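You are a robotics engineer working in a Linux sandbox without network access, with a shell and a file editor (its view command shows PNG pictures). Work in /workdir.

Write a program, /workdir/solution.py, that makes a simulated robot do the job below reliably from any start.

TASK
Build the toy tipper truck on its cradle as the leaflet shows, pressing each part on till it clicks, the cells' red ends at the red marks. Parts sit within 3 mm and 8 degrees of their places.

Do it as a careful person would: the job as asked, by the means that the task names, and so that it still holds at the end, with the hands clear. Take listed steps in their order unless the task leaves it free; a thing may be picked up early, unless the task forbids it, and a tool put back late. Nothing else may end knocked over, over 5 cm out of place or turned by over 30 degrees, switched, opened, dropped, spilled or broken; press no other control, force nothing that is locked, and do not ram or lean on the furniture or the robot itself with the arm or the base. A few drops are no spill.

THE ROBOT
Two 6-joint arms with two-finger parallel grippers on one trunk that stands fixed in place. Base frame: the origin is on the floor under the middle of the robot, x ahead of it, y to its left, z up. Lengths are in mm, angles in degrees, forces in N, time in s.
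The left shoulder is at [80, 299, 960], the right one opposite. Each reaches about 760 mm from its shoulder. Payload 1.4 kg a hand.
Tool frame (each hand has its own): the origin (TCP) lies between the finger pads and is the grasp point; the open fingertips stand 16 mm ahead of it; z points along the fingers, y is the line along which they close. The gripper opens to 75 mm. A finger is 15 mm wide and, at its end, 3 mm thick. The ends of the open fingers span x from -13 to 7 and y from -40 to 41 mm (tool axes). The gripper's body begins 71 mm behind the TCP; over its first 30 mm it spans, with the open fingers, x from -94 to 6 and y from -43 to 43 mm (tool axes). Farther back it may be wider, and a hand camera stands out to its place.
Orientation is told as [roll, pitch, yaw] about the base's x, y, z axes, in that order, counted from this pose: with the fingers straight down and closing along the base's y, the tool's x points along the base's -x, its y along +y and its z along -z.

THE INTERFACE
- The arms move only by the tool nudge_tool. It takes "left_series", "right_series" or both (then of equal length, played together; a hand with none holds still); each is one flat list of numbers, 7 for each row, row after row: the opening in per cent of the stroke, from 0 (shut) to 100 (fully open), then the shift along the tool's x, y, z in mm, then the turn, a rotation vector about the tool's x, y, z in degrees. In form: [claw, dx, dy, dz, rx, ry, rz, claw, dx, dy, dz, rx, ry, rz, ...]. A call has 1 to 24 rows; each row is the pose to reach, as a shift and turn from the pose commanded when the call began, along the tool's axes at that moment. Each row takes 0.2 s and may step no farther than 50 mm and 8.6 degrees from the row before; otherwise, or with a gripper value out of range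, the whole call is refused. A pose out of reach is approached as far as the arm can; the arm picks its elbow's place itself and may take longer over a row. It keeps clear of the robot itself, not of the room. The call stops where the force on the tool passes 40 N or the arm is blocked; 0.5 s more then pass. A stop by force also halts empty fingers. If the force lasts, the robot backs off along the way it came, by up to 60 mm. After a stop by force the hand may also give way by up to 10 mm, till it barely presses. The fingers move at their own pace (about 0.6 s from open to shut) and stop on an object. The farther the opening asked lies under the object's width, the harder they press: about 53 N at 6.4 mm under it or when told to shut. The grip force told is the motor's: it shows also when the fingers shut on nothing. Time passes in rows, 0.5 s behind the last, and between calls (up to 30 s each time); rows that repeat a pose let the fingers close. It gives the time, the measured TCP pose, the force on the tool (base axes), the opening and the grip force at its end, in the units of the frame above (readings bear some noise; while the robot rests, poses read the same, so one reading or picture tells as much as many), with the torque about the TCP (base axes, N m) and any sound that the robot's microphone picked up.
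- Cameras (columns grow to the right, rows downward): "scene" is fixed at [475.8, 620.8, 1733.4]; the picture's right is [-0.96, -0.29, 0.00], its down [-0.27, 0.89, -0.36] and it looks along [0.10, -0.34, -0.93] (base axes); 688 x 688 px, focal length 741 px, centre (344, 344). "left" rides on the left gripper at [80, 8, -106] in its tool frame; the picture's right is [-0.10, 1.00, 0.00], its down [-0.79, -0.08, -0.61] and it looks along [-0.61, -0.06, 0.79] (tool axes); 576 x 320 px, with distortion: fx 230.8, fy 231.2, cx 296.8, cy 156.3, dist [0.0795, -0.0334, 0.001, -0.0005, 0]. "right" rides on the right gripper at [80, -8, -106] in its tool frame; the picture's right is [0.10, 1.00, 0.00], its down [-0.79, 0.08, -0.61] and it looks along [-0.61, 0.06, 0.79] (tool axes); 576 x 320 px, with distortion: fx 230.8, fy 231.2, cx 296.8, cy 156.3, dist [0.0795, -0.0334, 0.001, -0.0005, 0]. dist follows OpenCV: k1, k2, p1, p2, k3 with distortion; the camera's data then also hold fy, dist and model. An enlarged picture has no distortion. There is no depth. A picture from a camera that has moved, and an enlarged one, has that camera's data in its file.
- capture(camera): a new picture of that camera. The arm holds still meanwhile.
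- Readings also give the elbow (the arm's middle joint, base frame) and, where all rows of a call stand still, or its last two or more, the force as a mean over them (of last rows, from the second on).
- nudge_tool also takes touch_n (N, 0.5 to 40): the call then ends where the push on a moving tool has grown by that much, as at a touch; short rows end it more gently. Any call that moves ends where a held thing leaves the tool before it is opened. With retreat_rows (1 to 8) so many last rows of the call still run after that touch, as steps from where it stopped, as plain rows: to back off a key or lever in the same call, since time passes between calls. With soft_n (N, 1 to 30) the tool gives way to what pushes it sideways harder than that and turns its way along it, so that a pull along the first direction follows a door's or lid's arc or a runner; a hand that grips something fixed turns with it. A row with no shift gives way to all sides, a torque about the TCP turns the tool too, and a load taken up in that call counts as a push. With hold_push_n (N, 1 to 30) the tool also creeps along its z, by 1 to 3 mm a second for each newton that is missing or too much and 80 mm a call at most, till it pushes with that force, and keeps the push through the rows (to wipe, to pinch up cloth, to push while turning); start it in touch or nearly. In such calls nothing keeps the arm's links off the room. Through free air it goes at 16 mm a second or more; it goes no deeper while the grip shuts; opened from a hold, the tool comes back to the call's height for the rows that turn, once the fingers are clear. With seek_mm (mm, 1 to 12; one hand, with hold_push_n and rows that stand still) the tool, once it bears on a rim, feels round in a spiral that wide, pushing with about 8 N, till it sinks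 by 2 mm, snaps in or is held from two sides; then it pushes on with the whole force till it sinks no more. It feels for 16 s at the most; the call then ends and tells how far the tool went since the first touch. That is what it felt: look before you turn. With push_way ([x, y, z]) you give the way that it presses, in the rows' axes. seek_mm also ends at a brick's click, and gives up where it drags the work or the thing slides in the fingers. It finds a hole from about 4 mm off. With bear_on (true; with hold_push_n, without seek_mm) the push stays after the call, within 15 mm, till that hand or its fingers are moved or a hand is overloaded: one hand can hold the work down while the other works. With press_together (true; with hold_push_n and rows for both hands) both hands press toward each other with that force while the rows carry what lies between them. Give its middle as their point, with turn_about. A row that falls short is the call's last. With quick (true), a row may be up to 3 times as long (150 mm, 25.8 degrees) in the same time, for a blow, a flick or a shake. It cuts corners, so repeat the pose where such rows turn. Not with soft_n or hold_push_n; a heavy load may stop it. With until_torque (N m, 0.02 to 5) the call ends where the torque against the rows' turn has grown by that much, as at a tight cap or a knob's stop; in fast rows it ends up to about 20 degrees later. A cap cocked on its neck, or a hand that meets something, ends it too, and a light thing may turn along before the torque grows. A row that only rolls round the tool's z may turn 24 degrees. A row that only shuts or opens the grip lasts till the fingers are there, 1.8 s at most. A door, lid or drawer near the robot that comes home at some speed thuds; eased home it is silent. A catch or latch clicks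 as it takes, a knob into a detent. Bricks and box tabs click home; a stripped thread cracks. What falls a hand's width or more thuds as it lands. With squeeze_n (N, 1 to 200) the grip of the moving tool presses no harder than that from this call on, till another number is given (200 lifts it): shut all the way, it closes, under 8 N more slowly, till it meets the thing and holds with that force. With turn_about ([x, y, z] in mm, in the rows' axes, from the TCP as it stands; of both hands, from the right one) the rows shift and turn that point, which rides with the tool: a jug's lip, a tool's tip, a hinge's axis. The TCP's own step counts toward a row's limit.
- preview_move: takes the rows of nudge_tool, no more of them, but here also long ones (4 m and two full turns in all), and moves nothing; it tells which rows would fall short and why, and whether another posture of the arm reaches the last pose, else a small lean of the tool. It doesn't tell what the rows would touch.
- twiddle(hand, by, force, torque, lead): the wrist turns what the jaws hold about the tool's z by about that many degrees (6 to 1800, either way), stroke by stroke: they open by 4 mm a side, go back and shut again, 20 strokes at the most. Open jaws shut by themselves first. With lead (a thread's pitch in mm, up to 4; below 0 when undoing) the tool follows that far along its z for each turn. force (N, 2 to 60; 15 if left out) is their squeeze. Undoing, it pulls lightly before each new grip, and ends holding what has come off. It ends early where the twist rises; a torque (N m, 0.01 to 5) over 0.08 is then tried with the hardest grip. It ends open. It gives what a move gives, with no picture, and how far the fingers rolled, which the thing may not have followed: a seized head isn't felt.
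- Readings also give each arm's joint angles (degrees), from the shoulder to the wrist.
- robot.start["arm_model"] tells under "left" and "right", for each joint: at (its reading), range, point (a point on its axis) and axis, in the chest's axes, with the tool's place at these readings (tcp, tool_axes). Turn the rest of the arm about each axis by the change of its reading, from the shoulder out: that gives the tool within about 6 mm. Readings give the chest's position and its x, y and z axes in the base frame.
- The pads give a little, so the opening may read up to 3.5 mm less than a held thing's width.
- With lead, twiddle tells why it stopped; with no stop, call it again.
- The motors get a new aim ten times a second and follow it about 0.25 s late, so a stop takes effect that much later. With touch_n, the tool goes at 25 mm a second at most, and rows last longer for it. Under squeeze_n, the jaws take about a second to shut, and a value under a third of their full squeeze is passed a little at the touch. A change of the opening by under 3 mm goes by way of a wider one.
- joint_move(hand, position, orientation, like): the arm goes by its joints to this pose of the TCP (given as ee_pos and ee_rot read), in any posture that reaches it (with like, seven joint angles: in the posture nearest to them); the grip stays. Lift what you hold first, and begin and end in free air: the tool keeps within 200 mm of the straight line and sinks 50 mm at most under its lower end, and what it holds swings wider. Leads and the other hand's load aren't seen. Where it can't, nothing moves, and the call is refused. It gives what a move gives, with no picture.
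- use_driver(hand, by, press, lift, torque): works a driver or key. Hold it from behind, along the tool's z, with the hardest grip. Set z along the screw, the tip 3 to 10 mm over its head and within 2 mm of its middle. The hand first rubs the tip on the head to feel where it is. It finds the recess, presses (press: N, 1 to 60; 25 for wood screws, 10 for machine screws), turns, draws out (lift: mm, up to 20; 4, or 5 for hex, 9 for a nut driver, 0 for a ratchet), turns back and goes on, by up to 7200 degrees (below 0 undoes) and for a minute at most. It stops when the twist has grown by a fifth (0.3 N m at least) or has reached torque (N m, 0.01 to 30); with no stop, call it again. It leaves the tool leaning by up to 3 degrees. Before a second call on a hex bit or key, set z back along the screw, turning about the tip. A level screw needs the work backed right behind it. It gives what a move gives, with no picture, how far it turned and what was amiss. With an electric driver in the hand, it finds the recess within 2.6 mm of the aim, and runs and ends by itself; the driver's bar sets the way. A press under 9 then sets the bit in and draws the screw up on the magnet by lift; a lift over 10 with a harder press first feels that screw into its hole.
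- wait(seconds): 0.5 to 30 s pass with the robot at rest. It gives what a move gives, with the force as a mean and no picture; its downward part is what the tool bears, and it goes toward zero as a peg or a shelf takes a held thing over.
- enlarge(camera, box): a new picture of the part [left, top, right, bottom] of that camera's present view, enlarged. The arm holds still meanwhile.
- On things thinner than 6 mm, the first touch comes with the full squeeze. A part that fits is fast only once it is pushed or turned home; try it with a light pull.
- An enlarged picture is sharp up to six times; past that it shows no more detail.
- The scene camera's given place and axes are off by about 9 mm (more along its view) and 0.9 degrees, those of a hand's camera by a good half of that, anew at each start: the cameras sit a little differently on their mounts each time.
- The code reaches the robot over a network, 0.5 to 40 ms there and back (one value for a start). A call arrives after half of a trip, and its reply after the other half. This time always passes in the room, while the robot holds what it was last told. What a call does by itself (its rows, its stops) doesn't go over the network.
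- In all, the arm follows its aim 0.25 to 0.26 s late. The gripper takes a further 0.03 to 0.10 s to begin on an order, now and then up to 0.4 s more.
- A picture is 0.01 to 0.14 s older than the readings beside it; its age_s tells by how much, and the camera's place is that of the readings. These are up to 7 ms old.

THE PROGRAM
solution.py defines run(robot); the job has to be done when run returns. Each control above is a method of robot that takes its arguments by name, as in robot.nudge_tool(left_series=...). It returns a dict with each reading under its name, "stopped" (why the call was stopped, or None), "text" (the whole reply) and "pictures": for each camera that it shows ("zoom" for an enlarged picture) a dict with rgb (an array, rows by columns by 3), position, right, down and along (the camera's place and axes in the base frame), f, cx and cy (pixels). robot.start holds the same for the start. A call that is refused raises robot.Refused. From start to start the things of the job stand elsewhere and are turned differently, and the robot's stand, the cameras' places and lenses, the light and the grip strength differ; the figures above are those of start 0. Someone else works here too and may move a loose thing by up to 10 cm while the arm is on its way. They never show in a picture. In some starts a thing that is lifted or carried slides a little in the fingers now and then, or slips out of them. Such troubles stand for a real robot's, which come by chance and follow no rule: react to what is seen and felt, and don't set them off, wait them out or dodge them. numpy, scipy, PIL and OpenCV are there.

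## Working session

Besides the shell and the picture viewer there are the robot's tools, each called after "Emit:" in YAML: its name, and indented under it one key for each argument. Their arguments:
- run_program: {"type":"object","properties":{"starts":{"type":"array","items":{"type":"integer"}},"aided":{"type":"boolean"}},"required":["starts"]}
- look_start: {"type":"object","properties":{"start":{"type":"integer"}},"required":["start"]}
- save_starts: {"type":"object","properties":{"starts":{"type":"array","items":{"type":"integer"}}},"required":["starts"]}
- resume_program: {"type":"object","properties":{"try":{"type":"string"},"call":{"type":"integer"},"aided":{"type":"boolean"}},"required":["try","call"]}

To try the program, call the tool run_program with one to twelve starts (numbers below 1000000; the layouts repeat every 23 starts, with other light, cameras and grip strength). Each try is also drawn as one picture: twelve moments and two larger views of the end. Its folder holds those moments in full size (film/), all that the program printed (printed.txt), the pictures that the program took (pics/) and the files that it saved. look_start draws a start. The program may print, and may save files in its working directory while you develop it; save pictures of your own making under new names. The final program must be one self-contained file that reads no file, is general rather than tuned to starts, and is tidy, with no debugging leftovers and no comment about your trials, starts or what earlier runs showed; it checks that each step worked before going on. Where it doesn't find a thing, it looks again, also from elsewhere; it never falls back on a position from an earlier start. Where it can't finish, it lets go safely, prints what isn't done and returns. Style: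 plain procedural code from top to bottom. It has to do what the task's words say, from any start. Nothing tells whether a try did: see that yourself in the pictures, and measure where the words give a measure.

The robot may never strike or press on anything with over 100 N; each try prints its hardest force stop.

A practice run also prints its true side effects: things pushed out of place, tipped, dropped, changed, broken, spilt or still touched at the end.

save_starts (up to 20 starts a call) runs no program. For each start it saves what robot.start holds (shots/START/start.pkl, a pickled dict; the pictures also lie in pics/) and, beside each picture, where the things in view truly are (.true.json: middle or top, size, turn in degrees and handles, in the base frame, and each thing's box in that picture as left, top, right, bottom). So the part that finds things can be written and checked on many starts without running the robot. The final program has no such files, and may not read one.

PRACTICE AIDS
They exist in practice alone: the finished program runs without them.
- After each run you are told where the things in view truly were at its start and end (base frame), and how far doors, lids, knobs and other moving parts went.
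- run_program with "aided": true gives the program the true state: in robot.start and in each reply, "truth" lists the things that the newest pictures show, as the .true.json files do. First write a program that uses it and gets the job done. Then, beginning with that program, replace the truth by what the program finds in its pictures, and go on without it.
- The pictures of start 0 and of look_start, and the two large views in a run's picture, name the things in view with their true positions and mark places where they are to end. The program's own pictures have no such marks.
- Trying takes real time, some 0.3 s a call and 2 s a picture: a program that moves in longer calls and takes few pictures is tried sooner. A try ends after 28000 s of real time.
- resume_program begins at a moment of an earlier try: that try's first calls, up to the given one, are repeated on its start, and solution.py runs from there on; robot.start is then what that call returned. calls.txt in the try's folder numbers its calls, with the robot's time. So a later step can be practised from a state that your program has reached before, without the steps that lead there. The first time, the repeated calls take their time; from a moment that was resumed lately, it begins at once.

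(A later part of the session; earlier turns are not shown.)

```bash
cd /workdir; cat src/8_job.py
```

```text
# ---------------------------------------------------------------- handling the parts

TRIES = 48
BAD_MARK = -2.5
FORCES = (3, 6, 10, 14, 19)
ASIDE = np.array([(0, 0), (1.2, 0), (-1.2, 0), (0, 1.2), (0, -1.2), (2.5, 0), (-2.5, 0)])


def seat(on, place, depth, angle=0, spin=0, way=DOWN, tight=0, most=19, entry=((np.eye(4), (0, 0, 0)),)):
    """depth: how far the part goes in along its way; tight: how much of that it goes only when pressed;
    most: the greatest force; entry: the offsets from the seat that the part passes, and the forces there."""
    return SimpleNamespace(on=on, place=place, depth=depth, turned=turn(y=spin, z=angle), way=np.array(way, float),
                           tight=tight, most=most, entry=entry, demerit=abs(spin) / 12 * (abs(spin) > 10))


def seats_for(job, thing):
    """The free seats for a part, as the leaflet shows them. A wheel keeps to the side that it stood ready for,
    and the seats of a side are filled in such an order that no wheel hides the hardest one."""
    name, on = thing.name, {part.name: part for part in truck(job)}
    chassis = on.get("chassis")
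    low_end_first = [(shift(-3, 0, 4) @ turn(y=8), (0, 0, -1)), (shift(1, 0, 3) @ turn(y=8), (2, 0, -2)),
                     (shift(1, 0, 3) @ turn(y=8), (5, 0, -2)), (np.eye(4), (4, 0, -3))]
    toward = shoulder(job)[:2] / length(shoulder(job)[:2])
    a_little_low = [(shift(z=1.8 * min(toward[1], 0)), (0, 0, 0))]  # the hand rises as it sets off toward the shoulder
    seats = dict(
        chassis=[seat(on["cradle"], (0, 0, 40), 7, most=6)],
        axle=[seat(chassis, (60, 0, 3), 10, angle, entry=[(shift(0.7), (0, 0, 0))]) for angle in (0, 180)],
        gearbox=[seat(chassis, (-62, 0, 3), 10)],
        cell=[seat(chassis, (10.5, y, 16), 7, angle, entry=low_end_first) for y, angle in ((-10.6, 0), (10.6, 180))],
        cover=[seat(chassis, (10.5, 0, 7), 10, angle, entry=[(shift(0.7), (0, 0, 0))]) for angle in (0, 180)],
        wheel=[seat(chassis, (x, -37, 10), 10, 0, spin, (0, 1, 0), tight=8, most=14)
               for x in (60, -62) for spin in (0, 14, 24)]
        + [seat(chassis, (x, 37, 10), 10, 180, spin, (0, -1, 0), tight=8, most=10, entry=a_little_low)
           for x in (-62, 60) for spin in (0, -2, -4, -10, -20)],
        cab=[seat(chassis, (66, 0, 18), 7)],
        bed=[seat(chassis, (-30, 0, 28), 7)],
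        beacon=[seat(on.get("cab"), (-5, 0, 50), 6, bearing(job, np.zeros(3)))])[name]
    seats = [s for s in seats if all(length((seat_pose(s) - t.pose)[:3, 3]) > 5 for t in truck(job) if t.name == name)]
    if name != "wheel":
        return seats
    seats = [s for s in seats if s.place == next(other.place for other in seats if other.way @ s.way > 0)]
    ready = thing.home if thing.taken else thing.pose
    return [s for s in seats if ready is not None and s.way @ ready[:3, 1] > 0] or seats


def seat_under(thing, seats):
    """The seat that a part lies in, but for the last push."""
    for seat in seats:
        off = gap(seat_pose(seat), thing.pose)
        if thing.name in AXES:
            axis = AXES[thing.name]
            off[3:] = np.degrees(seat_pose(seat)[:3, axis] - thing.pose[:3, axis])
        along, angle = (2, 2.5) if thing.name == "chassis" else (max(seat.tight, 4.5), 9)
        if length(np.cross(off[:3], seat.way)) < 2.5 and abs(off[:3] @ seat.way) < along and length(off[3:]) < angle:
            return seat
    return None


def find(job, thing):
    """The pose at which the hand's camera sees a loose thing. In the robot's plans the thing keeps its height,
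    which is known better than the hand's. For what the truck hides, the scene camera's word is taken."""
    view = look(job, corners([thing], 14))
    lean = min(0.8 + 0.5 * np.degrees(length(turn(*lie_of(thing))[2, :3] - thing.pose[2, :3])), 4)
    yaw = 4 * (not on_end(thing.name, thing.pose))
    doubtful = lie_of(thing) == UPRIGHT and thing.name not in AXES and (thing.sought or not thing.taken)
    result, *turned = (locate(job, view, thing, (6, 6, 2.5, lean, lean, yaw), shift(*middle_of(thing)), pose)
                       for pose in (ways_round(thing.name, thing.pose) if doubtful else [thing.pose]))
    result = max([result] + [other for other in turned if other.share > result.share + 0.1], key=lambda r: r.share)
    if result.share * min(result.count / 50, 1) < (0.25 if thing.name in ("chassis", "gearbox") else 0.33):
        if (thing.sought or result.count < 15) and locate_hand(job, look(job, corners(truck(job)))):
            return thing.pose
        thing.lost = True
        raise Trouble(f"the {thing.name} isn't where it was")
    seen = right_way_round(view, result.pose) if thing.name == "wheel" else result.pose
    thing.pose = shift(z=middle_of(thing)[2] - apply(seen, KINDS[thing.name].middle)[2]) @ seen
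    return seen


def opening_for(job, thing, tool, width, spare):
    """An opening that is wider than a thing by so much, or by less where the fingers have no room."""
    while spare > 6 and clearance(tool[None], hand_skin(job, width + spare), others(job, thing))[0] < 1.5:
        spare -= 2
    return min(width + spare, STROKE)


def grasp(job, thing, grip, width, squeeze):
    """Close the fingers on a thing. Gives False where it lies so far off that the grip has to be chosen anew."""
    planned = thing.pose @ grip
    height = corners([thing])[:, 2].max() - apply(planned, [6.5, 0, 16])[2]
    jaws(job, opening_for(job, thing, planned, width, 24 if width < 6 else 16))
    travel(job, raised(job, joints_for(job, planned), height + 22))
    goal = find(job, thing) @ grip
    if abs(gap(goal, planned)).max() > 12:
        return False
    follow(job, line(job, shift(z=height + 14) @ goal, goal, job.joints, 6)[:1])
    allowed = 1.6 if thing.name == "beacon" else 2.6
    for _ in range(4):
        settle(job, goal, DOWN, 0.6 * allowed, 0.6 * allowed)
        planned, goal = goal, find(job, thing) @ grip
        if abs(gap(goal, planned)).max() > 12:
            raise Trouble(f"the {thing.name} was moved")
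        if length(gap(goal, tool_pose(job))[:3]) < allowed:
            break
    jaws(job, 0, squeeze_n=squeeze)
    thing.sought = False
    if not width - 4 < job.width < width + 3 or job.width < 0.6:
        raise Trouble(f"the fingers didn't close on the {thing.name}")
    if not thing.taken and length((thing.pose - thing.home)[:3, 3]) < 12:
        thing.home = thing.pose.copy()
    off = from_six(to_six(inv(tool_pose(job)) @ goal) * [1, 0, 1, 0, 1, 0])
    job.in_hand = off @ inv(grip if thing.name in AXES else squared(grip))
    job.held, job.held_width, thing.taken = thing, job.width, True
    return True


def look_at_held(job):
    job.held.pose = tool_pose(job) @ job.in_hand
    locate_held(job, look(job, corners([job.held], 8)))


def rise(job):
    follow(job, [raised(job, job.joints, height) for height in (10, 20, 30, 40)])


def let_go(job, spare):
    """Ease off, open the fingers by up to so much, and lift the hand away."""
    opening = opening_for(job, job.held, tool_pose(job), job.width, spare)
    send(job, [job.joints])
    job.held = None
    jaws(job, opening)
    rise(job)


def press(job, goal, lead, force):
    joints = joints_for(job, goal, job.joints)
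    send(job, [joints + lead + push_lead(job, joints, np.array(force, float))], touching=True)


def go_in(job, start, goal, lead):
    send(job, line(job, start, goal, job.joints, 4) + lead, touching=True)


def set_down(job, seats, lie):
    """Put the held thing down in a lie, at a free place from which it can be taken on."""
    thing = job.held
    place = staging(job, thing, seats, lie, *present_grip(job))[1][0]
    approach(job, place @ inv(job.in_hand), -27 * DOWN)
    with suppress(Trouble):
        look_at_held(job)
    goal = place @ inv(job.in_hand)
    lead = settle(job, shift(z=9) @ goal, DOWN, 1.2, 3.5)
    go_in(job, shift(z=9) @ goal, goal, lead)
    press(job, goal, lead, 2 * DOWN)
    thing.pose = place.copy()
    let_go(job, 14)


def draw_near(job):
    """Slide the held thing over the table toward the arm."""
    toward = (shoulder(job) - job.held.pose[:3, 3]) * [1, 1, 0]
    step = shift(*50 * toward / length(toward))
    job.held.pose = step @ job.held.pose
    glide(job, shift(z=1.5) @ step @ tool_pose(job))
    let_go(job, 14)


def lift(job):
    """Lift the held thing. One that lies on the table is first drawn out from under what overhangs it."""
    points = np.vstack([hand_skin(job, job.width), apply(job.in_hand, KINDS[job.held.name].skin)])
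    way = np.array([shift(z=height) for height in range(1, 48, 3)]) @ tool_pose(job)

    def room(step):
        return clearance(step @ way, points, others(job, job.held), 3, [LEAFLET]).min() - 0.03 * length(step[:3, 3])

    if corners([job.held])[:, 2].min() < 3 and room(shift()) < 2:
        steps = [shift(*far * turn(z=angle)[:3, 0]) for far in (5, 10, 16, 24) for angle in range(0, 360, 45)]
        glide(job, max([shift()] + steps, key=room) @ way[1])
    follow(job, [raised(job, job.joints, 25)])


def take(job, thing, seats):
    """Pick a loose thing up. Gives the lie to set it down in, where it can't go to a seat in this grip."""
    grip, width, lie = choose_grip(job, thing, seats)
    by_the_tips = lie and out_of_reach(job, thing)
    rod = thing.name == "wheel" and seat_under(thing, seats)
    if grasp(job, thing, grip, width, 6 if by_the_tips else 15 if lie and thing.name == "beacon" else 50):
        if by_the_tips:
            return draw_near(job)
        if rod:
            withdraw(job, rod)
        lift(job)
        with suppress(Trouble):
            look_at_held(job)
    return lie


def present_grip(job):
    return inv(job.in_hand)[None], np.array([job.held_width])


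def offer(job, seat, aside):
    """Bring the held part to just before its seat, by eye. Gives that tool pose and the lead that met it."""
    def before(distance):
        return shift(*aside - seat.way * (seat.depth + distance)) @ seat_pose(seat, seat.entry[0][0]) @ inv(job.in_hand)

    if length(gap(before(5), tool_pose(job))[:3]) > 16:
        approach(job, before(5), -7 * seat.way - 9 * DOWN)
        locate_truck(job, look(job, corners(truck(job))))
    lead = None
    for allowed in (0, 1.1, 1.4, 1.8, 99):
        near = corners([job.held], 8)
        view = look(job, np.vstack([near, apply(seat_pose(seat) @ inv(job.held.pose), near)]))
        locate_held(job, view)
        locate_truck(job, view)
        if rate_seats(job, job.held, [seat], *present_grip(job))[0, 0] < BAD_MARK:
            raise Trouble(f"the {job.held.name} lies badly in the fingers")
        miss = gap(before(5), tool_pose(job))
        if length(np.cross(miss[:3], seat.way)) < allowed and length(miss[3:]) < 2 * allowed:
            break
        lead = settle(job, before(5), seat.way, 0.8, 3.5)
    return before(5), lead


def insert(job, seat, misses):
    """Put the held part in its seat. After misses it aims a little aside, mostly along the line of sight,
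    where the eye judges worst. Gives the tool pose at which the part is home, and the lead of the commands."""
    sight = (seat_pose(seat) @ inv(job.in_hand) @ job.eye - seat_pose(seat))[:3, 3]
    across = np.cross(sight, seat.way) / length(np.cross(sight, seat.way))
    aside = ASIDE[misses] @ np.array([np.cross(seat.way, across), across])
    start, lead = offer(job, seat, aside)
    goals = [shift(*aside) @ seat_pose(seat, offset) @ inv(job.in_hand) for offset, _ in seat.entry]
    go_in(job, start, shift(*-seat.tight * seat.way) @ goals[0], lead)
    for goal, (_, force) in zip(goals, seat.entry):
        if any(force):
            press(job, goal, lead, force)
    return goals[-1], lead


def press_home(job, seat, goal, lead):
    """Press the held part on, harder and harder, till it clicks or proves to bear on something else.
    A wheel is pressed only as long as the hand keeps in line with the rod, lest it lift or drag the truck."""
    lower = 0
    for force in FORCES:
        miss = gap(goal, tool_pose(job))[:3]
        left, astray = miss @ seat.way, length(np.cross(miss, seat.way))
        amiss = left > 2.5 or astray > 3.5 if seat.tight else left > seat.depth + 1
        if job.clicked or force > seat.most or (force > 6 and amiss):
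            break
        lower += 0.7 * min(miss[2], 0) * bool(seat.tight)
        press(job, shift(*[0, 0, lower] - seat.way * max(left - 1.5, 0)) @ goal, lead, force * (seat.way + 0.1 * DOWN))


def how_far_out(job, seat):
    """How far the held part, as the picture shows it, stands off its seat."""
    view, hand = look(job, corners([job.held], 25)), shift(*tool_pose(job)[:3, 3])
    locate_held(job, view)
    seen = fit([(joined(truck(job)), block(job, view, truck(job)))], np.eye(4), (4, 4, 4, 1.2, 1.2, 1.2), hand)
    return length((job.held.pose - seen.pose @ seat_pose(seat))[:3, 3])


def withdraw(job, seat):
    """Draw the held part straight back till it is clear of a seat."""
    out = (seat_pose(seat) - tool_pose(job) @ job.in_hand)[:3, 3] @ seat.way
    glide(job, shift(*-seat.way * (seat.depth + 8 - out)) @ tool_pose(job))


def put_in(job, seat, misses):
    """Try once to seat the held part. It stays in the hand if it has missed."""
    thing = job.held
    press_home(job, seat, *insert(job, seat, misses))
    if not job.clicked and how_far_out(job, seat) > (6 if seat.tight else 3):
        return withdraw(job, seat)
    thing.pose = seat_pose(seat)
    let_go(job, 10)
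    if not job.clicked:
        review(job, thing)


def poke(job, thing, seat):
    """Press on the top of a part that lies in its seat, with the shut fingertips."""
    place = apply(thing.pose, dict(cab=(-15, 0, 50), bed=(0, 0, 9.4)).get(thing.name, (0, 0, KINDS[thing.name].high[2])))
    tools = np.array([hand_pose(place, azimuth, tilt) for azimuth in range(90, 181, 30) for tilt in range(20, 60, 10)])
    marks = rate(job, None, shift(z=4) @ tools, np.zeros(len(tools)), 0, DOWN, seat.most)
    goal = tools[(marks - 3 * length(tools[:, :2, 2])).argmax()]
    jaws(job, 0)
    approach(job, goal, -24 * DOWN)
    lead = settle(job, shift(z=7) @ goal, DOWN, 1.5, 3.5)
    go_in(job, shift(z=7) @ goal, goal, lead)
    for force in FORCES:
        if not job.clicked:
            press(job, goal, lead, force * DOWN)
    let_go(job, 0)


def squeeze_on(job, wheel, seat):
    """Press a wheel that sits on its rod home between the fingers, against the block that carries the rod.
    One finger goes down outside the wheel, the other between that block and the wall on the other side."""
    carrier = min((part for part in truck(job) if part.name in ("axle", "gearbox")),
                  key=lambda part: length((part.pose - wheel.pose)[:3, 3]))
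    inner, outer = 17.3, (carrier.pose - wheel.pose)[:3, 3] @ seat.way + 13
    opening = min(inner + outer, STROKE)
    poses, _, demerits = grips(carrier.name)
    tools = shift(*seat.way * (inner - opening / 2)) @ carrier.pose @ poses
    goal = tools[(merit(rate(job, None, tools, np.full(len(tools), opening), 0)) - demerits).argmax()]
    jaws(job, opening)
    approach(job, goal, -40 * DOWN)
    for height in (22, 0):
        locate_truck(job, look(job, corners(truck(job))))
        settle(job, shift(z=height) @ goal, DOWN, 1.2, 2)
    jaws(job, 0, squeeze_n=25)
    jaws(job, opening)
    rise(job)


def review(job, thing):
    """See how a part lies that was let go on the truck."""
    jaws(job, STROKE)
    locate_truck(job, look(job, corners(truck(job) + [thing])))
    result = locate(job, look(job, corners([thing], 15)), thing, freedom(thing.name, 3, 3))
    thing.pose, thing.lost = result.pose, result.share < 0.25


def recover(job, seats):
    """After trouble: free the hand and lift it, and trust less in what is known of it."""
    job.doubt[:6, :6] += 0.2 ** 2 * np.eye(6)
    if job.clicked or not job.held:
        job.held, job.opening = None, min(job.width + 10, STROKE)
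        send(job, [job.joints])
    for seat in seats:
        if job.held and length((seat_pose(seat) - tool_pose(job) @ job.in_hand)[:3, 3]) < seat.depth + 2:
            with suppress(Trouble):
                withdraw(job, seat)
    rise(job)
    jump(job, job.joints)


def persist(job, step, *arguments):
    """Do a step that needs only a free hand, anew after trouble."""
    for _ in range(3):
        try:
            return step(job, *arguments)
        except (Trouble, job.robot.Refused) as trouble:
            print(trouble)
            with suppress(Trouble):
                recover(job, [])
    return step(job, *arguments)


def mount(job, thing):
    """Fit one part to the truck: step by step as it lies, with as many tries as it takes, within reason."""
    job.clicked, lie, misses, troubles, troubled, pokes = False, None, 0, 0, False, 0
    persist(job, note_table, thing)
    for _ in range(TRIES):
        seats = seats_for(job, thing)
        try:
            if troubled or (job.clicked and job.held):
                troubled = False
                recover(job, seats)
            elif job.clicked:
                seat = min(seats, key=lambda seat: length((seat_pose(seat) - thing.pose)[:3, 3]))
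                thing.pose, thing.lost, thing.fitted = seat_pose(seat), False, True
            elif thing.lost:
                seek(job, thing, seats)
                if thing.lost:
                    break
            elif job.held:
                marks = rate_seats(job, thing, seats, *present_grip(job))[:, 0]
                if lie or marks.max() < BAD_MARK or misses >= len(ASIDE) or troubles > 2:
                    set_down(job, seats, lie or UPRIGHT)
                else:
                    put_in(job, seats[marks.argmax()], misses)
                    misses += 1
            elif seat_under(thing, seats) and thing.name == "chassis":
                thing.fitted = True
            elif seat_under(thing, seats) and pokes < 2:
                pokes += 1
                (squeeze_on if thing.name == "wheel" else poke)(job, thing, seat_under(thing, seats))
                if not job.clicked:
                    review(job, thing)
            else:
                misses, troubles, pokes = 0, 0, 0
                lie = take(job, thing, seats)
        except (Trouble, job.robot.Refused) as trouble:
            print(f"{thing.name}: {trouble}")
            troubles, troubled = troubles + 1, True
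        if thing.fitted:
            return
    raise Trouble(f"the {thing.name} can't be {'found' if thing.lost else 'fitted'}")
```

```bash
cd /workdir; cat src/9_run.py src/5_look.py; cat /tmp/ws.py; cat dev/wrap.py | head -150
```

```text
# ---------------------------------------------------------------- the job


def make_job(robot):
    """All that is known of the arm, the cameras and the things, as it stands at the start."""
    job = SimpleNamespace(robot=robot, base=np.eye(4), errors=np.zeros(18), doubt=np.zeros((18, 18)), opening=STROKE,
                          held=None, clicked=False, balance=dict(scene=1, left=1, right=1),
                          things=[new_thing(name) for name in ["cradle"] + PARTS])
    use_arm(job, "left")
    return job


def draw_back(job):
    for side, y in (("right", -250), ("left", 250)):
        take_readings(job, job.robot.joint_move(hand=side, position=[260, y, 1020], orientation=[0, 0, 0],
                                                like=job.robot.start[side + "_joint angles"]))
    jump(job, job.joints)


def find_eye(job):
    for tilt in (40, 30, 50):
        hover(job, (20, -10, 150), 90, tilt)
        if calibrate_eye(job):
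            return


def get_ready(job):
    """Take the hands out of the scene camera's way, find the things, and learn the hand's errors."""
    for step in (draw_back, find_cradle, step_aside, spot_lost, find_eye, find_hand):
        persist(job, step)
    if any(thing.lost for thing in job.things):
        persist(job, survey)
    job.things += [new_thing("holder", shift(*thing.pose[:2, 3])) for thing in others(job) if KINDS[thing.name].rest]


def build_truck(job):
    for name in PARTS:
        loose = [thing for thing in job.things if thing.name == name and not thing.fitted]
        if loose:
            mount(job, min(loose, key=lambda thing: np.inf if thing.lost else thing.pose[:2, 3] @ [1, 0.7]))


def leave(job):
    """Put down what the hand still holds, and take the hand away."""
    if job.held:
        seats = seats_for(job, job.held)
        recover(job, seats)
        if job.held:
            set_down(job, seats, lie_of(job.held))
    if truck(job):
        persist(job, step_aside)


def run(robot):
    job = make_job(robot)
    for steps in ((get_ready, build_truck), (leave,)):
        try:
            for step in steps:
                step(job)
        except (Trouble, robot.Refused) as trouble:
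            print(trouble)
    left = [thing.name for thing in job.things if thing.name in PARTS and not thing.fitted]
    print("Not fitted: " + ", ".join(left) if left else "The truck is built.")
# ---------------------------------------------------------------- looking

BODY = box(-94, 8, -65, 65, -120, -60)


def joined(things):
    return shape([apply(thing.pose, solid) for thing in things for solid in KINDS[thing.name].form.solids])


def middle_of(thing):
    return apply(thing.pose, KINDS[thing.name].middle)


def truck(job):
    return [thing for thing in job.things if thing.fitted]


def hand_shape(width):
    return shape(finger_solids(width) + carriage_solids(width) + [BODY])


def look(job, points, camera=None):
    """An enlarged picture (by the hand's camera, unless another is named) that takes in these points."""
    camera = camera or job.side
    lens, tool = job.robot.start["pictures"][camera], tool_pose(job)
    pose, least = (job.scene, 0.2) if camera == "scene" else (tool @ job.eye, 0.3)
    size = np.array(lens["rgb"].shape[1::-1])
    local = apply(inv(pose), points)
    pixels = ([lens["cx"], lens["cy"]] + 1.03 * lens["f"] * local[:, :2] / local[:, 2:].clip(20)).clip(0, size)
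    half = size * np.clip(((np.ptp(pixels, axis=0) + 30) / size).max(), least, 1) / 2
    middle = ((pixels.min(0) + pixels.max(0)) / 2).clip(half, size - half)
    frame = np.r_[middle - half, middle + half].round().astype(int).tolist()
    reply = job.robot.enlarge(camera=camera, box=frame)
    listen(job, reply)
    view = make_view(reply["pictures"]["zoom"], job.balance[camera])
    view.pose = pose
    if job.held:
        job.held.pose = tool @ job.in_hand
    view.hand = (hand_shape(job.width), tool)
    return block(job, view, [])


def block(job, view, leave_out):
    """The view with the hand and all things but these as what may hide something."""
    view.blockers = [view.hand] + [(KINDS[thing.name].form, thing.pose) for thing in others(job, *leave_out)]
    return view


def others(job, *things):
    return [thing for thing in job.things if not thing.lost and all(thing is not t for t in things)]


def calibrate_eye(job):
    """Find how the camera sits on the hand from how the fingers show in it."""
    sights = []
    for opening in (STROKE, 45, 22):
        jaws(job, opening)
        view = look(job, apply(tool_pose(job), box(-10, 10, -opening / 2 - 8, opening / 2 + 8, -25, 22)))
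        view.pose, view.blockers = job.eye, []
        sights.append((shape(finger_solids(job.width)), view))
    result = fit(sights, np.eye(4), (7, 5, 7, 0.4, 0.4, 0.4))
    if result.share > 0.3:
        job.eye = inv(result.pose) @ job.eye
    return result.share > 0.3


def first_doubt(job):
    """The covariance of the arm's errors before any look. Those of the joints turn the hand by some degrees,
    but leave the fingertips nearly in place."""
    spread = np.diag([1.2, 2.2, 2.2, 2.8, 2, 3, 15, 15, 18, 0.3, 0.3, 1.2, 2, 2, 2, 0.5, 0.5, 0.5])
    spread[6:9, :6] = -job.base[:3, :3] @ forward(job.arm, job.joints)[1][:3] @ spread[:6, :6]
    return spread @ spread.T


def locate_hand(job, view):
    """Correct the arm's errors by how the cradle and the truck show in a view (a Kalman step).
    Where they don't show well within the expected spread, a wider one is tried."""
    tool = tool_pose(job)
    job.doubt += np.diag(np.r_[np.full(6, 0.1), np.zeros(12)] ** 2)
    rates = np.transpose([gap(tool, tool_pose(job, errors=job.errors + 0.01 * e)) / 0.01 for e in np.eye(18)])
    spread = np.linalg.cholesky(rates @ job.doubt @ rates.T)
    sights, pivot = [(joined(truck(job)), block(job, view, truck(job)))], shift(*tool[:3, 3])
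    result, scale = fit(sights, np.eye(4), spread, pivot), 1
    if result.share < 0.42:
        wider = fit(sights, np.eye(4), 3 * spread, pivot)
        result, scale = (wider, 3) if wider.share > max(result.share + 0.08, 0.3) else (result, 1)
    if result.share < 0.22:
        return False
    gain = job.doubt @ rates.T @ inv(spread).T
    job.errors = job.errors + scale * gain @ result.state
    job.doubt -= gain @ (np.eye(6) - scale ** 2 * inv(result.information)) @ gain.T
    view.pose, view.hand = tool_pose(job) @ job.eye, (view.hand[0], tool_pose(job))
    if job.held:
        job.held.pose[:] = tool_pose(job) @ job.in_hand
    return True


def corners(things, margin=0):
    """The corners of boxes round things."""
    return np.vstack([apply(t.pose, box(*np.c_[KINDS[t.name].low - margin, KINDS[t.name].high + margin].ravel()))
                      for t in things])


def locate_truck(job, view):
    """Correct the arm's errors, and follow the truck through the play that it has in the cradle."""
    if not locate_hand(job, view):
        raise Trouble("the truck doesn't show as it should")
    parts = truck(job)[1:]
    if parts:
        result = fit([(joined(parts), block(job, view, parts))], np.eye(4), (0.5, 0.5, 0, 0, 0, 0.3), parts[0].pose)
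        for part in parts:
            part.pose[:] = result.pose @ part.pose


def locate(job, view, thing, spread, pivot=None, pose=None):
    view = block(job, without_seams(view) if thing.name == "bed" else view, [thing])
    return fit([(KINDS[thing.name].form, view)], thing.pose if pose is None else pose, spread, pivot)


def locate_held(job, view):
    """Find how the held thing lies between the fingers, unless the truck hides it. It may have slid or turned."""
    if len(visible_edges(KINDS[job.held.name].form, job.held.pose, block(job, view, [job.held]))[0]) < 35:
        return
    pads = tool_pose(job) @ shift(z=8)
    askew = 10 if job.held.name == "beacon" else 1.5
    kept, slid = (locate(job, view, job.held, spread, pads)
                  for spread in ((0.6, 0.4, 0.6, 0.5, 0.8, 0.5), (4, 0.8, 4, askew, 9, askew)))
    result = slid if slid.share > kept.share + 0.08 else kept
    if result.share < 0.22:
        result = locate(job, view, job.held, (8, 1, 8, askew, 20, askew), pads)
    if result.share < 0.22:
        raise Trouble(f"the {job.held.name} doesn't show in the fingers")
    job.held.pose[:] = result.pose
    job.in_hand = inv(tool_pose(job)) @ result.pose


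def right_way_round(view, pose):
    """A wheel's pose, turned round if need be: its hole is darker than the face round it, its hub is lighter.
    One that hangs level at the height of the rods sits on a rod, with its hole inward."""
    if abs(pose[2, 3] - 50) < 8 and abs(pose[2, 1]) < 0.3:
        return pose if pose[1, 1] * pose[1, 3] < 0 else pose @ turn(z=180)
    side = np.sign(apply(inv(pose), view.pose[:3, 3])[1])
    if not len(in_sight(view, apply(pose, [(0, 8 * side, 0)]), view.blockers)):
        return pose
    rings = (round_bar(1, (0, 0), *((8 * side, r) for r in radii)) for radii in ((0, 0.6, 1.2), (5, 7, 9, 10.5)))
    middle, face = (np.percentile(view.rgb[cells_of(view, project(view, apply(pose, ring)))][:, :2].mean(1), 15)
                    for ring in rings)
    return pose if (middle < 0.95 * face) == (side > 0) else pose @ turn(z=180)


import re,glob,sys,numpy as np
np.set_printoptions(suppress=True,precision=1,linewidth=200)
R=[]
for f in sorted(glob.glob('/workdir/runs/0*/log.txt')):
    run=f.split('/')[-2]
    if int(run[:3])<int(sys.argv[1]): continue
    name=None;cur=None
    for l in open(f):
        m=re.match(r' choose_grip\[\d+\] (\w+)',l)
        if m: name=m[1];n=0
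        if name!='wheel': continue
        v=[np.array(x.split(),float) for x in re.findall(r' \[([-\d. ]+)\]',l) if len(x.split())>1]
        if l.startswith(' offer'): cur=dict(run=run,aside=v[0],miss=v[1],q=v[2],P=[],n=n,out=None,late=False);n+=1
        elif cur and l.startswith(' go_in') and 'go' not in cur: cur['go']=v[0]
        elif cur and l.startswith(' press['): cur['P'].append(v[1]);cur['way']=np.sign(v[0][1])
        elif cur and l.startswith(' press_home'):
            cur['ok']='True' in l
            if cur['P']: R.append(cur)
            last=cur;cur=None
        elif l.startswith(' how_far_out') and R: last['out']=float(l.split()[-1])
        elif 'heard: snap' in l and R and not cur and not last['ok']: last['late']=True
for r in sorted(R,key=lambda r:(r['way'],r['go'][2]+r['aside'][2])):
    p=r['go']+r['aside'];p1=r['P'][0][:3]+r['aside']
    res='OK ' if r['ok'] or (r['out'] or 99)<5 else 'late' if r['late'] else '--'
    print(r['run'],'near' if r['way']>0 else 'far ',f"n{r['n']} q3 {r['q'][2]:4.0f} go x {p[0]:4.1f} z {p[2]:4.1f} short {-p[1]*r['way']:4.1f} | p1 x {p1[0]:4.1f} z {p1[2]:4.1f} adv {p1[1]*r['way']+1.5:4.1f}",res,r['out'] or '')
import pickle,time,os,copy
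np.set_printoptions(suppress=True,precision=1,linewidth=220)
WB0=shift(601,175.8,748)@turn(z=-135)
DEV=SimpleNamespace(calls=0,pics=0,job=None,overlays=True,verbose=True,last=None,t0=time.time(),truth=None,log=[],quiet=False,cap=1e9)
import builtins
def print(*a,**k):
    s=' '.join(map(str,a))
    if os.path.basename(os.getcwd()).count('_start'):
        open('log.txt','a').write(s+'\n')
        if not s.startswith((' ','==')): builtins.print(f'[{DEV.calls}]',s[:150])
    else: builtins.print(*a,**k)
class Proxy:
    def __init__(s,r): s.r=r;s.start=r.start;s.Refused=r.Refused
    def __getattr__(s,n):
        def f(**k):
            DEV.calls+=1
            if DEV.calls>DEV.cap: DEV.cap=1e9;raise TimeoutError('cap')
            o=getattr(s.r,n)(**k)
            if 'truth' in o: DEV.truth=o['truth']
            t=[l for l in o['text'].split('\n') if not l.startswith(('left_','right_','clock','chest','left joints','right joints','truth','stops so far'))]
            if n not in('enlarge','capture') and (t or o['stopped']): print(f'  [{DEV.calls}]',(' | '.join(t) or o['stopped'])[:400])
            return o
        return f
def overlay(view,items,name,gamma=.7):
    im=(255*(view.rgb/255.)**gamma).astype(np.uint8)
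    for form,pose in items:
        p,a=visible_edges(form,pose,view)
        if len(p)<5: continue
        px,an=image_edges(view,apply(pose,p),a@pose[:3,:3].T);n,m,ap=match_edges(view,px,an)
        for q,ok in zip(px,(abs(m)<1)&(ap<2.5)):
            x,y=int(q[0]),int(q[1]);im[y:y+2,x:x+2]=(0,255,0) if ok else (255,0,255)
    cv2.putText(im,name,(4,14),0,.5,(255,255,0),1);cv2.imwrite(name.split()[0]+'.jpg',im[...,::-1])
_fit=fit
def fit(sights,pose,spread,pivot=None):
    import sys
    t=time.time();r=_fit(sights,pose,spread,pivot);who=sys._getframe(1).f_code.co_name
    if who not in('detect_upright','<listcomp>','best_way_round') and not DEV.quiet:
        DEV.pics+=1;d=gap(r.pose@inv(pose)@(pose if pivot is None else pivot),pose if pivot is None else pivot)
        if DEV.verbose: print(f'  o{DEV.pics:03d} {who} share {r.share:.2f} n {r.count} d {d} {time.time()-t:.1f}s')
        if DEV.overlays: overlay(sights[-1][1],[(sights[-1][0],r.pose)],f'o{DEV.pics:03d} {who} {r.share:.2f}')
    return r
def true_pose(t):
    n=t['name'].split()[-1];K=KINDS[n]
    p=shift(*apply(inv(WB0),t['centre']))@turn(z=t['yaw']+135)@shift(*-(K.low+K.high)/2)
    return n,p
def show_truth(job,*names):
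    DEV.calls+=1;T=job.robot.r.capture(camera='scene').get('truth',[])
    for t in T:
        if t['name'].split()[-1] not in KINDS: continue
        n,p=true_pose(t)
        if n in names: print('  TRUE',n,p[:3,3],wrap(t['yaw']+135),'tilt',t['tilt'])
def snap(job,name,pt=None,w=115):
    c=job.robot.start['pictures']['scene'];d=apply(WB0,tool_pose(job)[:3,3] if pt is None else pt)-c['position']
    x,y=c['cx']+c['f']*(d@c['right'])/(d@c['along']),c['cy']+c['f']*(d@c['down'])/(d@c['along'])
    cv2.imwrite(name+'.jpg',job.robot.enlarge(camera='scene',box=[int(x-w/2),int(y-w/2),int(x+w/2),int(y+w/2)])['pictures']['zoom']['rgb'][...,::-1])
def checkpoint(job,name):
    r=job.robot;job.robot=None;pickle.dump((job,r.start,DEV.calls,DEV.pics),open(f'ck_{name}.pkl','wb'));job.robot=r
    print(f'== CK {name} call {DEV.calls} clock {job.reply["clock"]} real {time.time()-DEV.t0:.0f}')
def restore(robot,path):
    job,start,DEV.calls,DEV.pics=pickle.load(open('/workdir/runs/'+path,'rb'));job.robot=Proxy(robot);job.robot.start=start
    return job
def aided_things(T):
    out=[SimpleNamespace(name='cradle',pose=np.eye(4),fitted=True)]
    for t in T:
        if t['name'].split()[-1] not in KINDS: continue
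        n,p=true_pose(t);p[2,3]=KINDS[n].rest;out.append(SimpleNamespace(name=n,pose=p,fitted=False))
    return out
```

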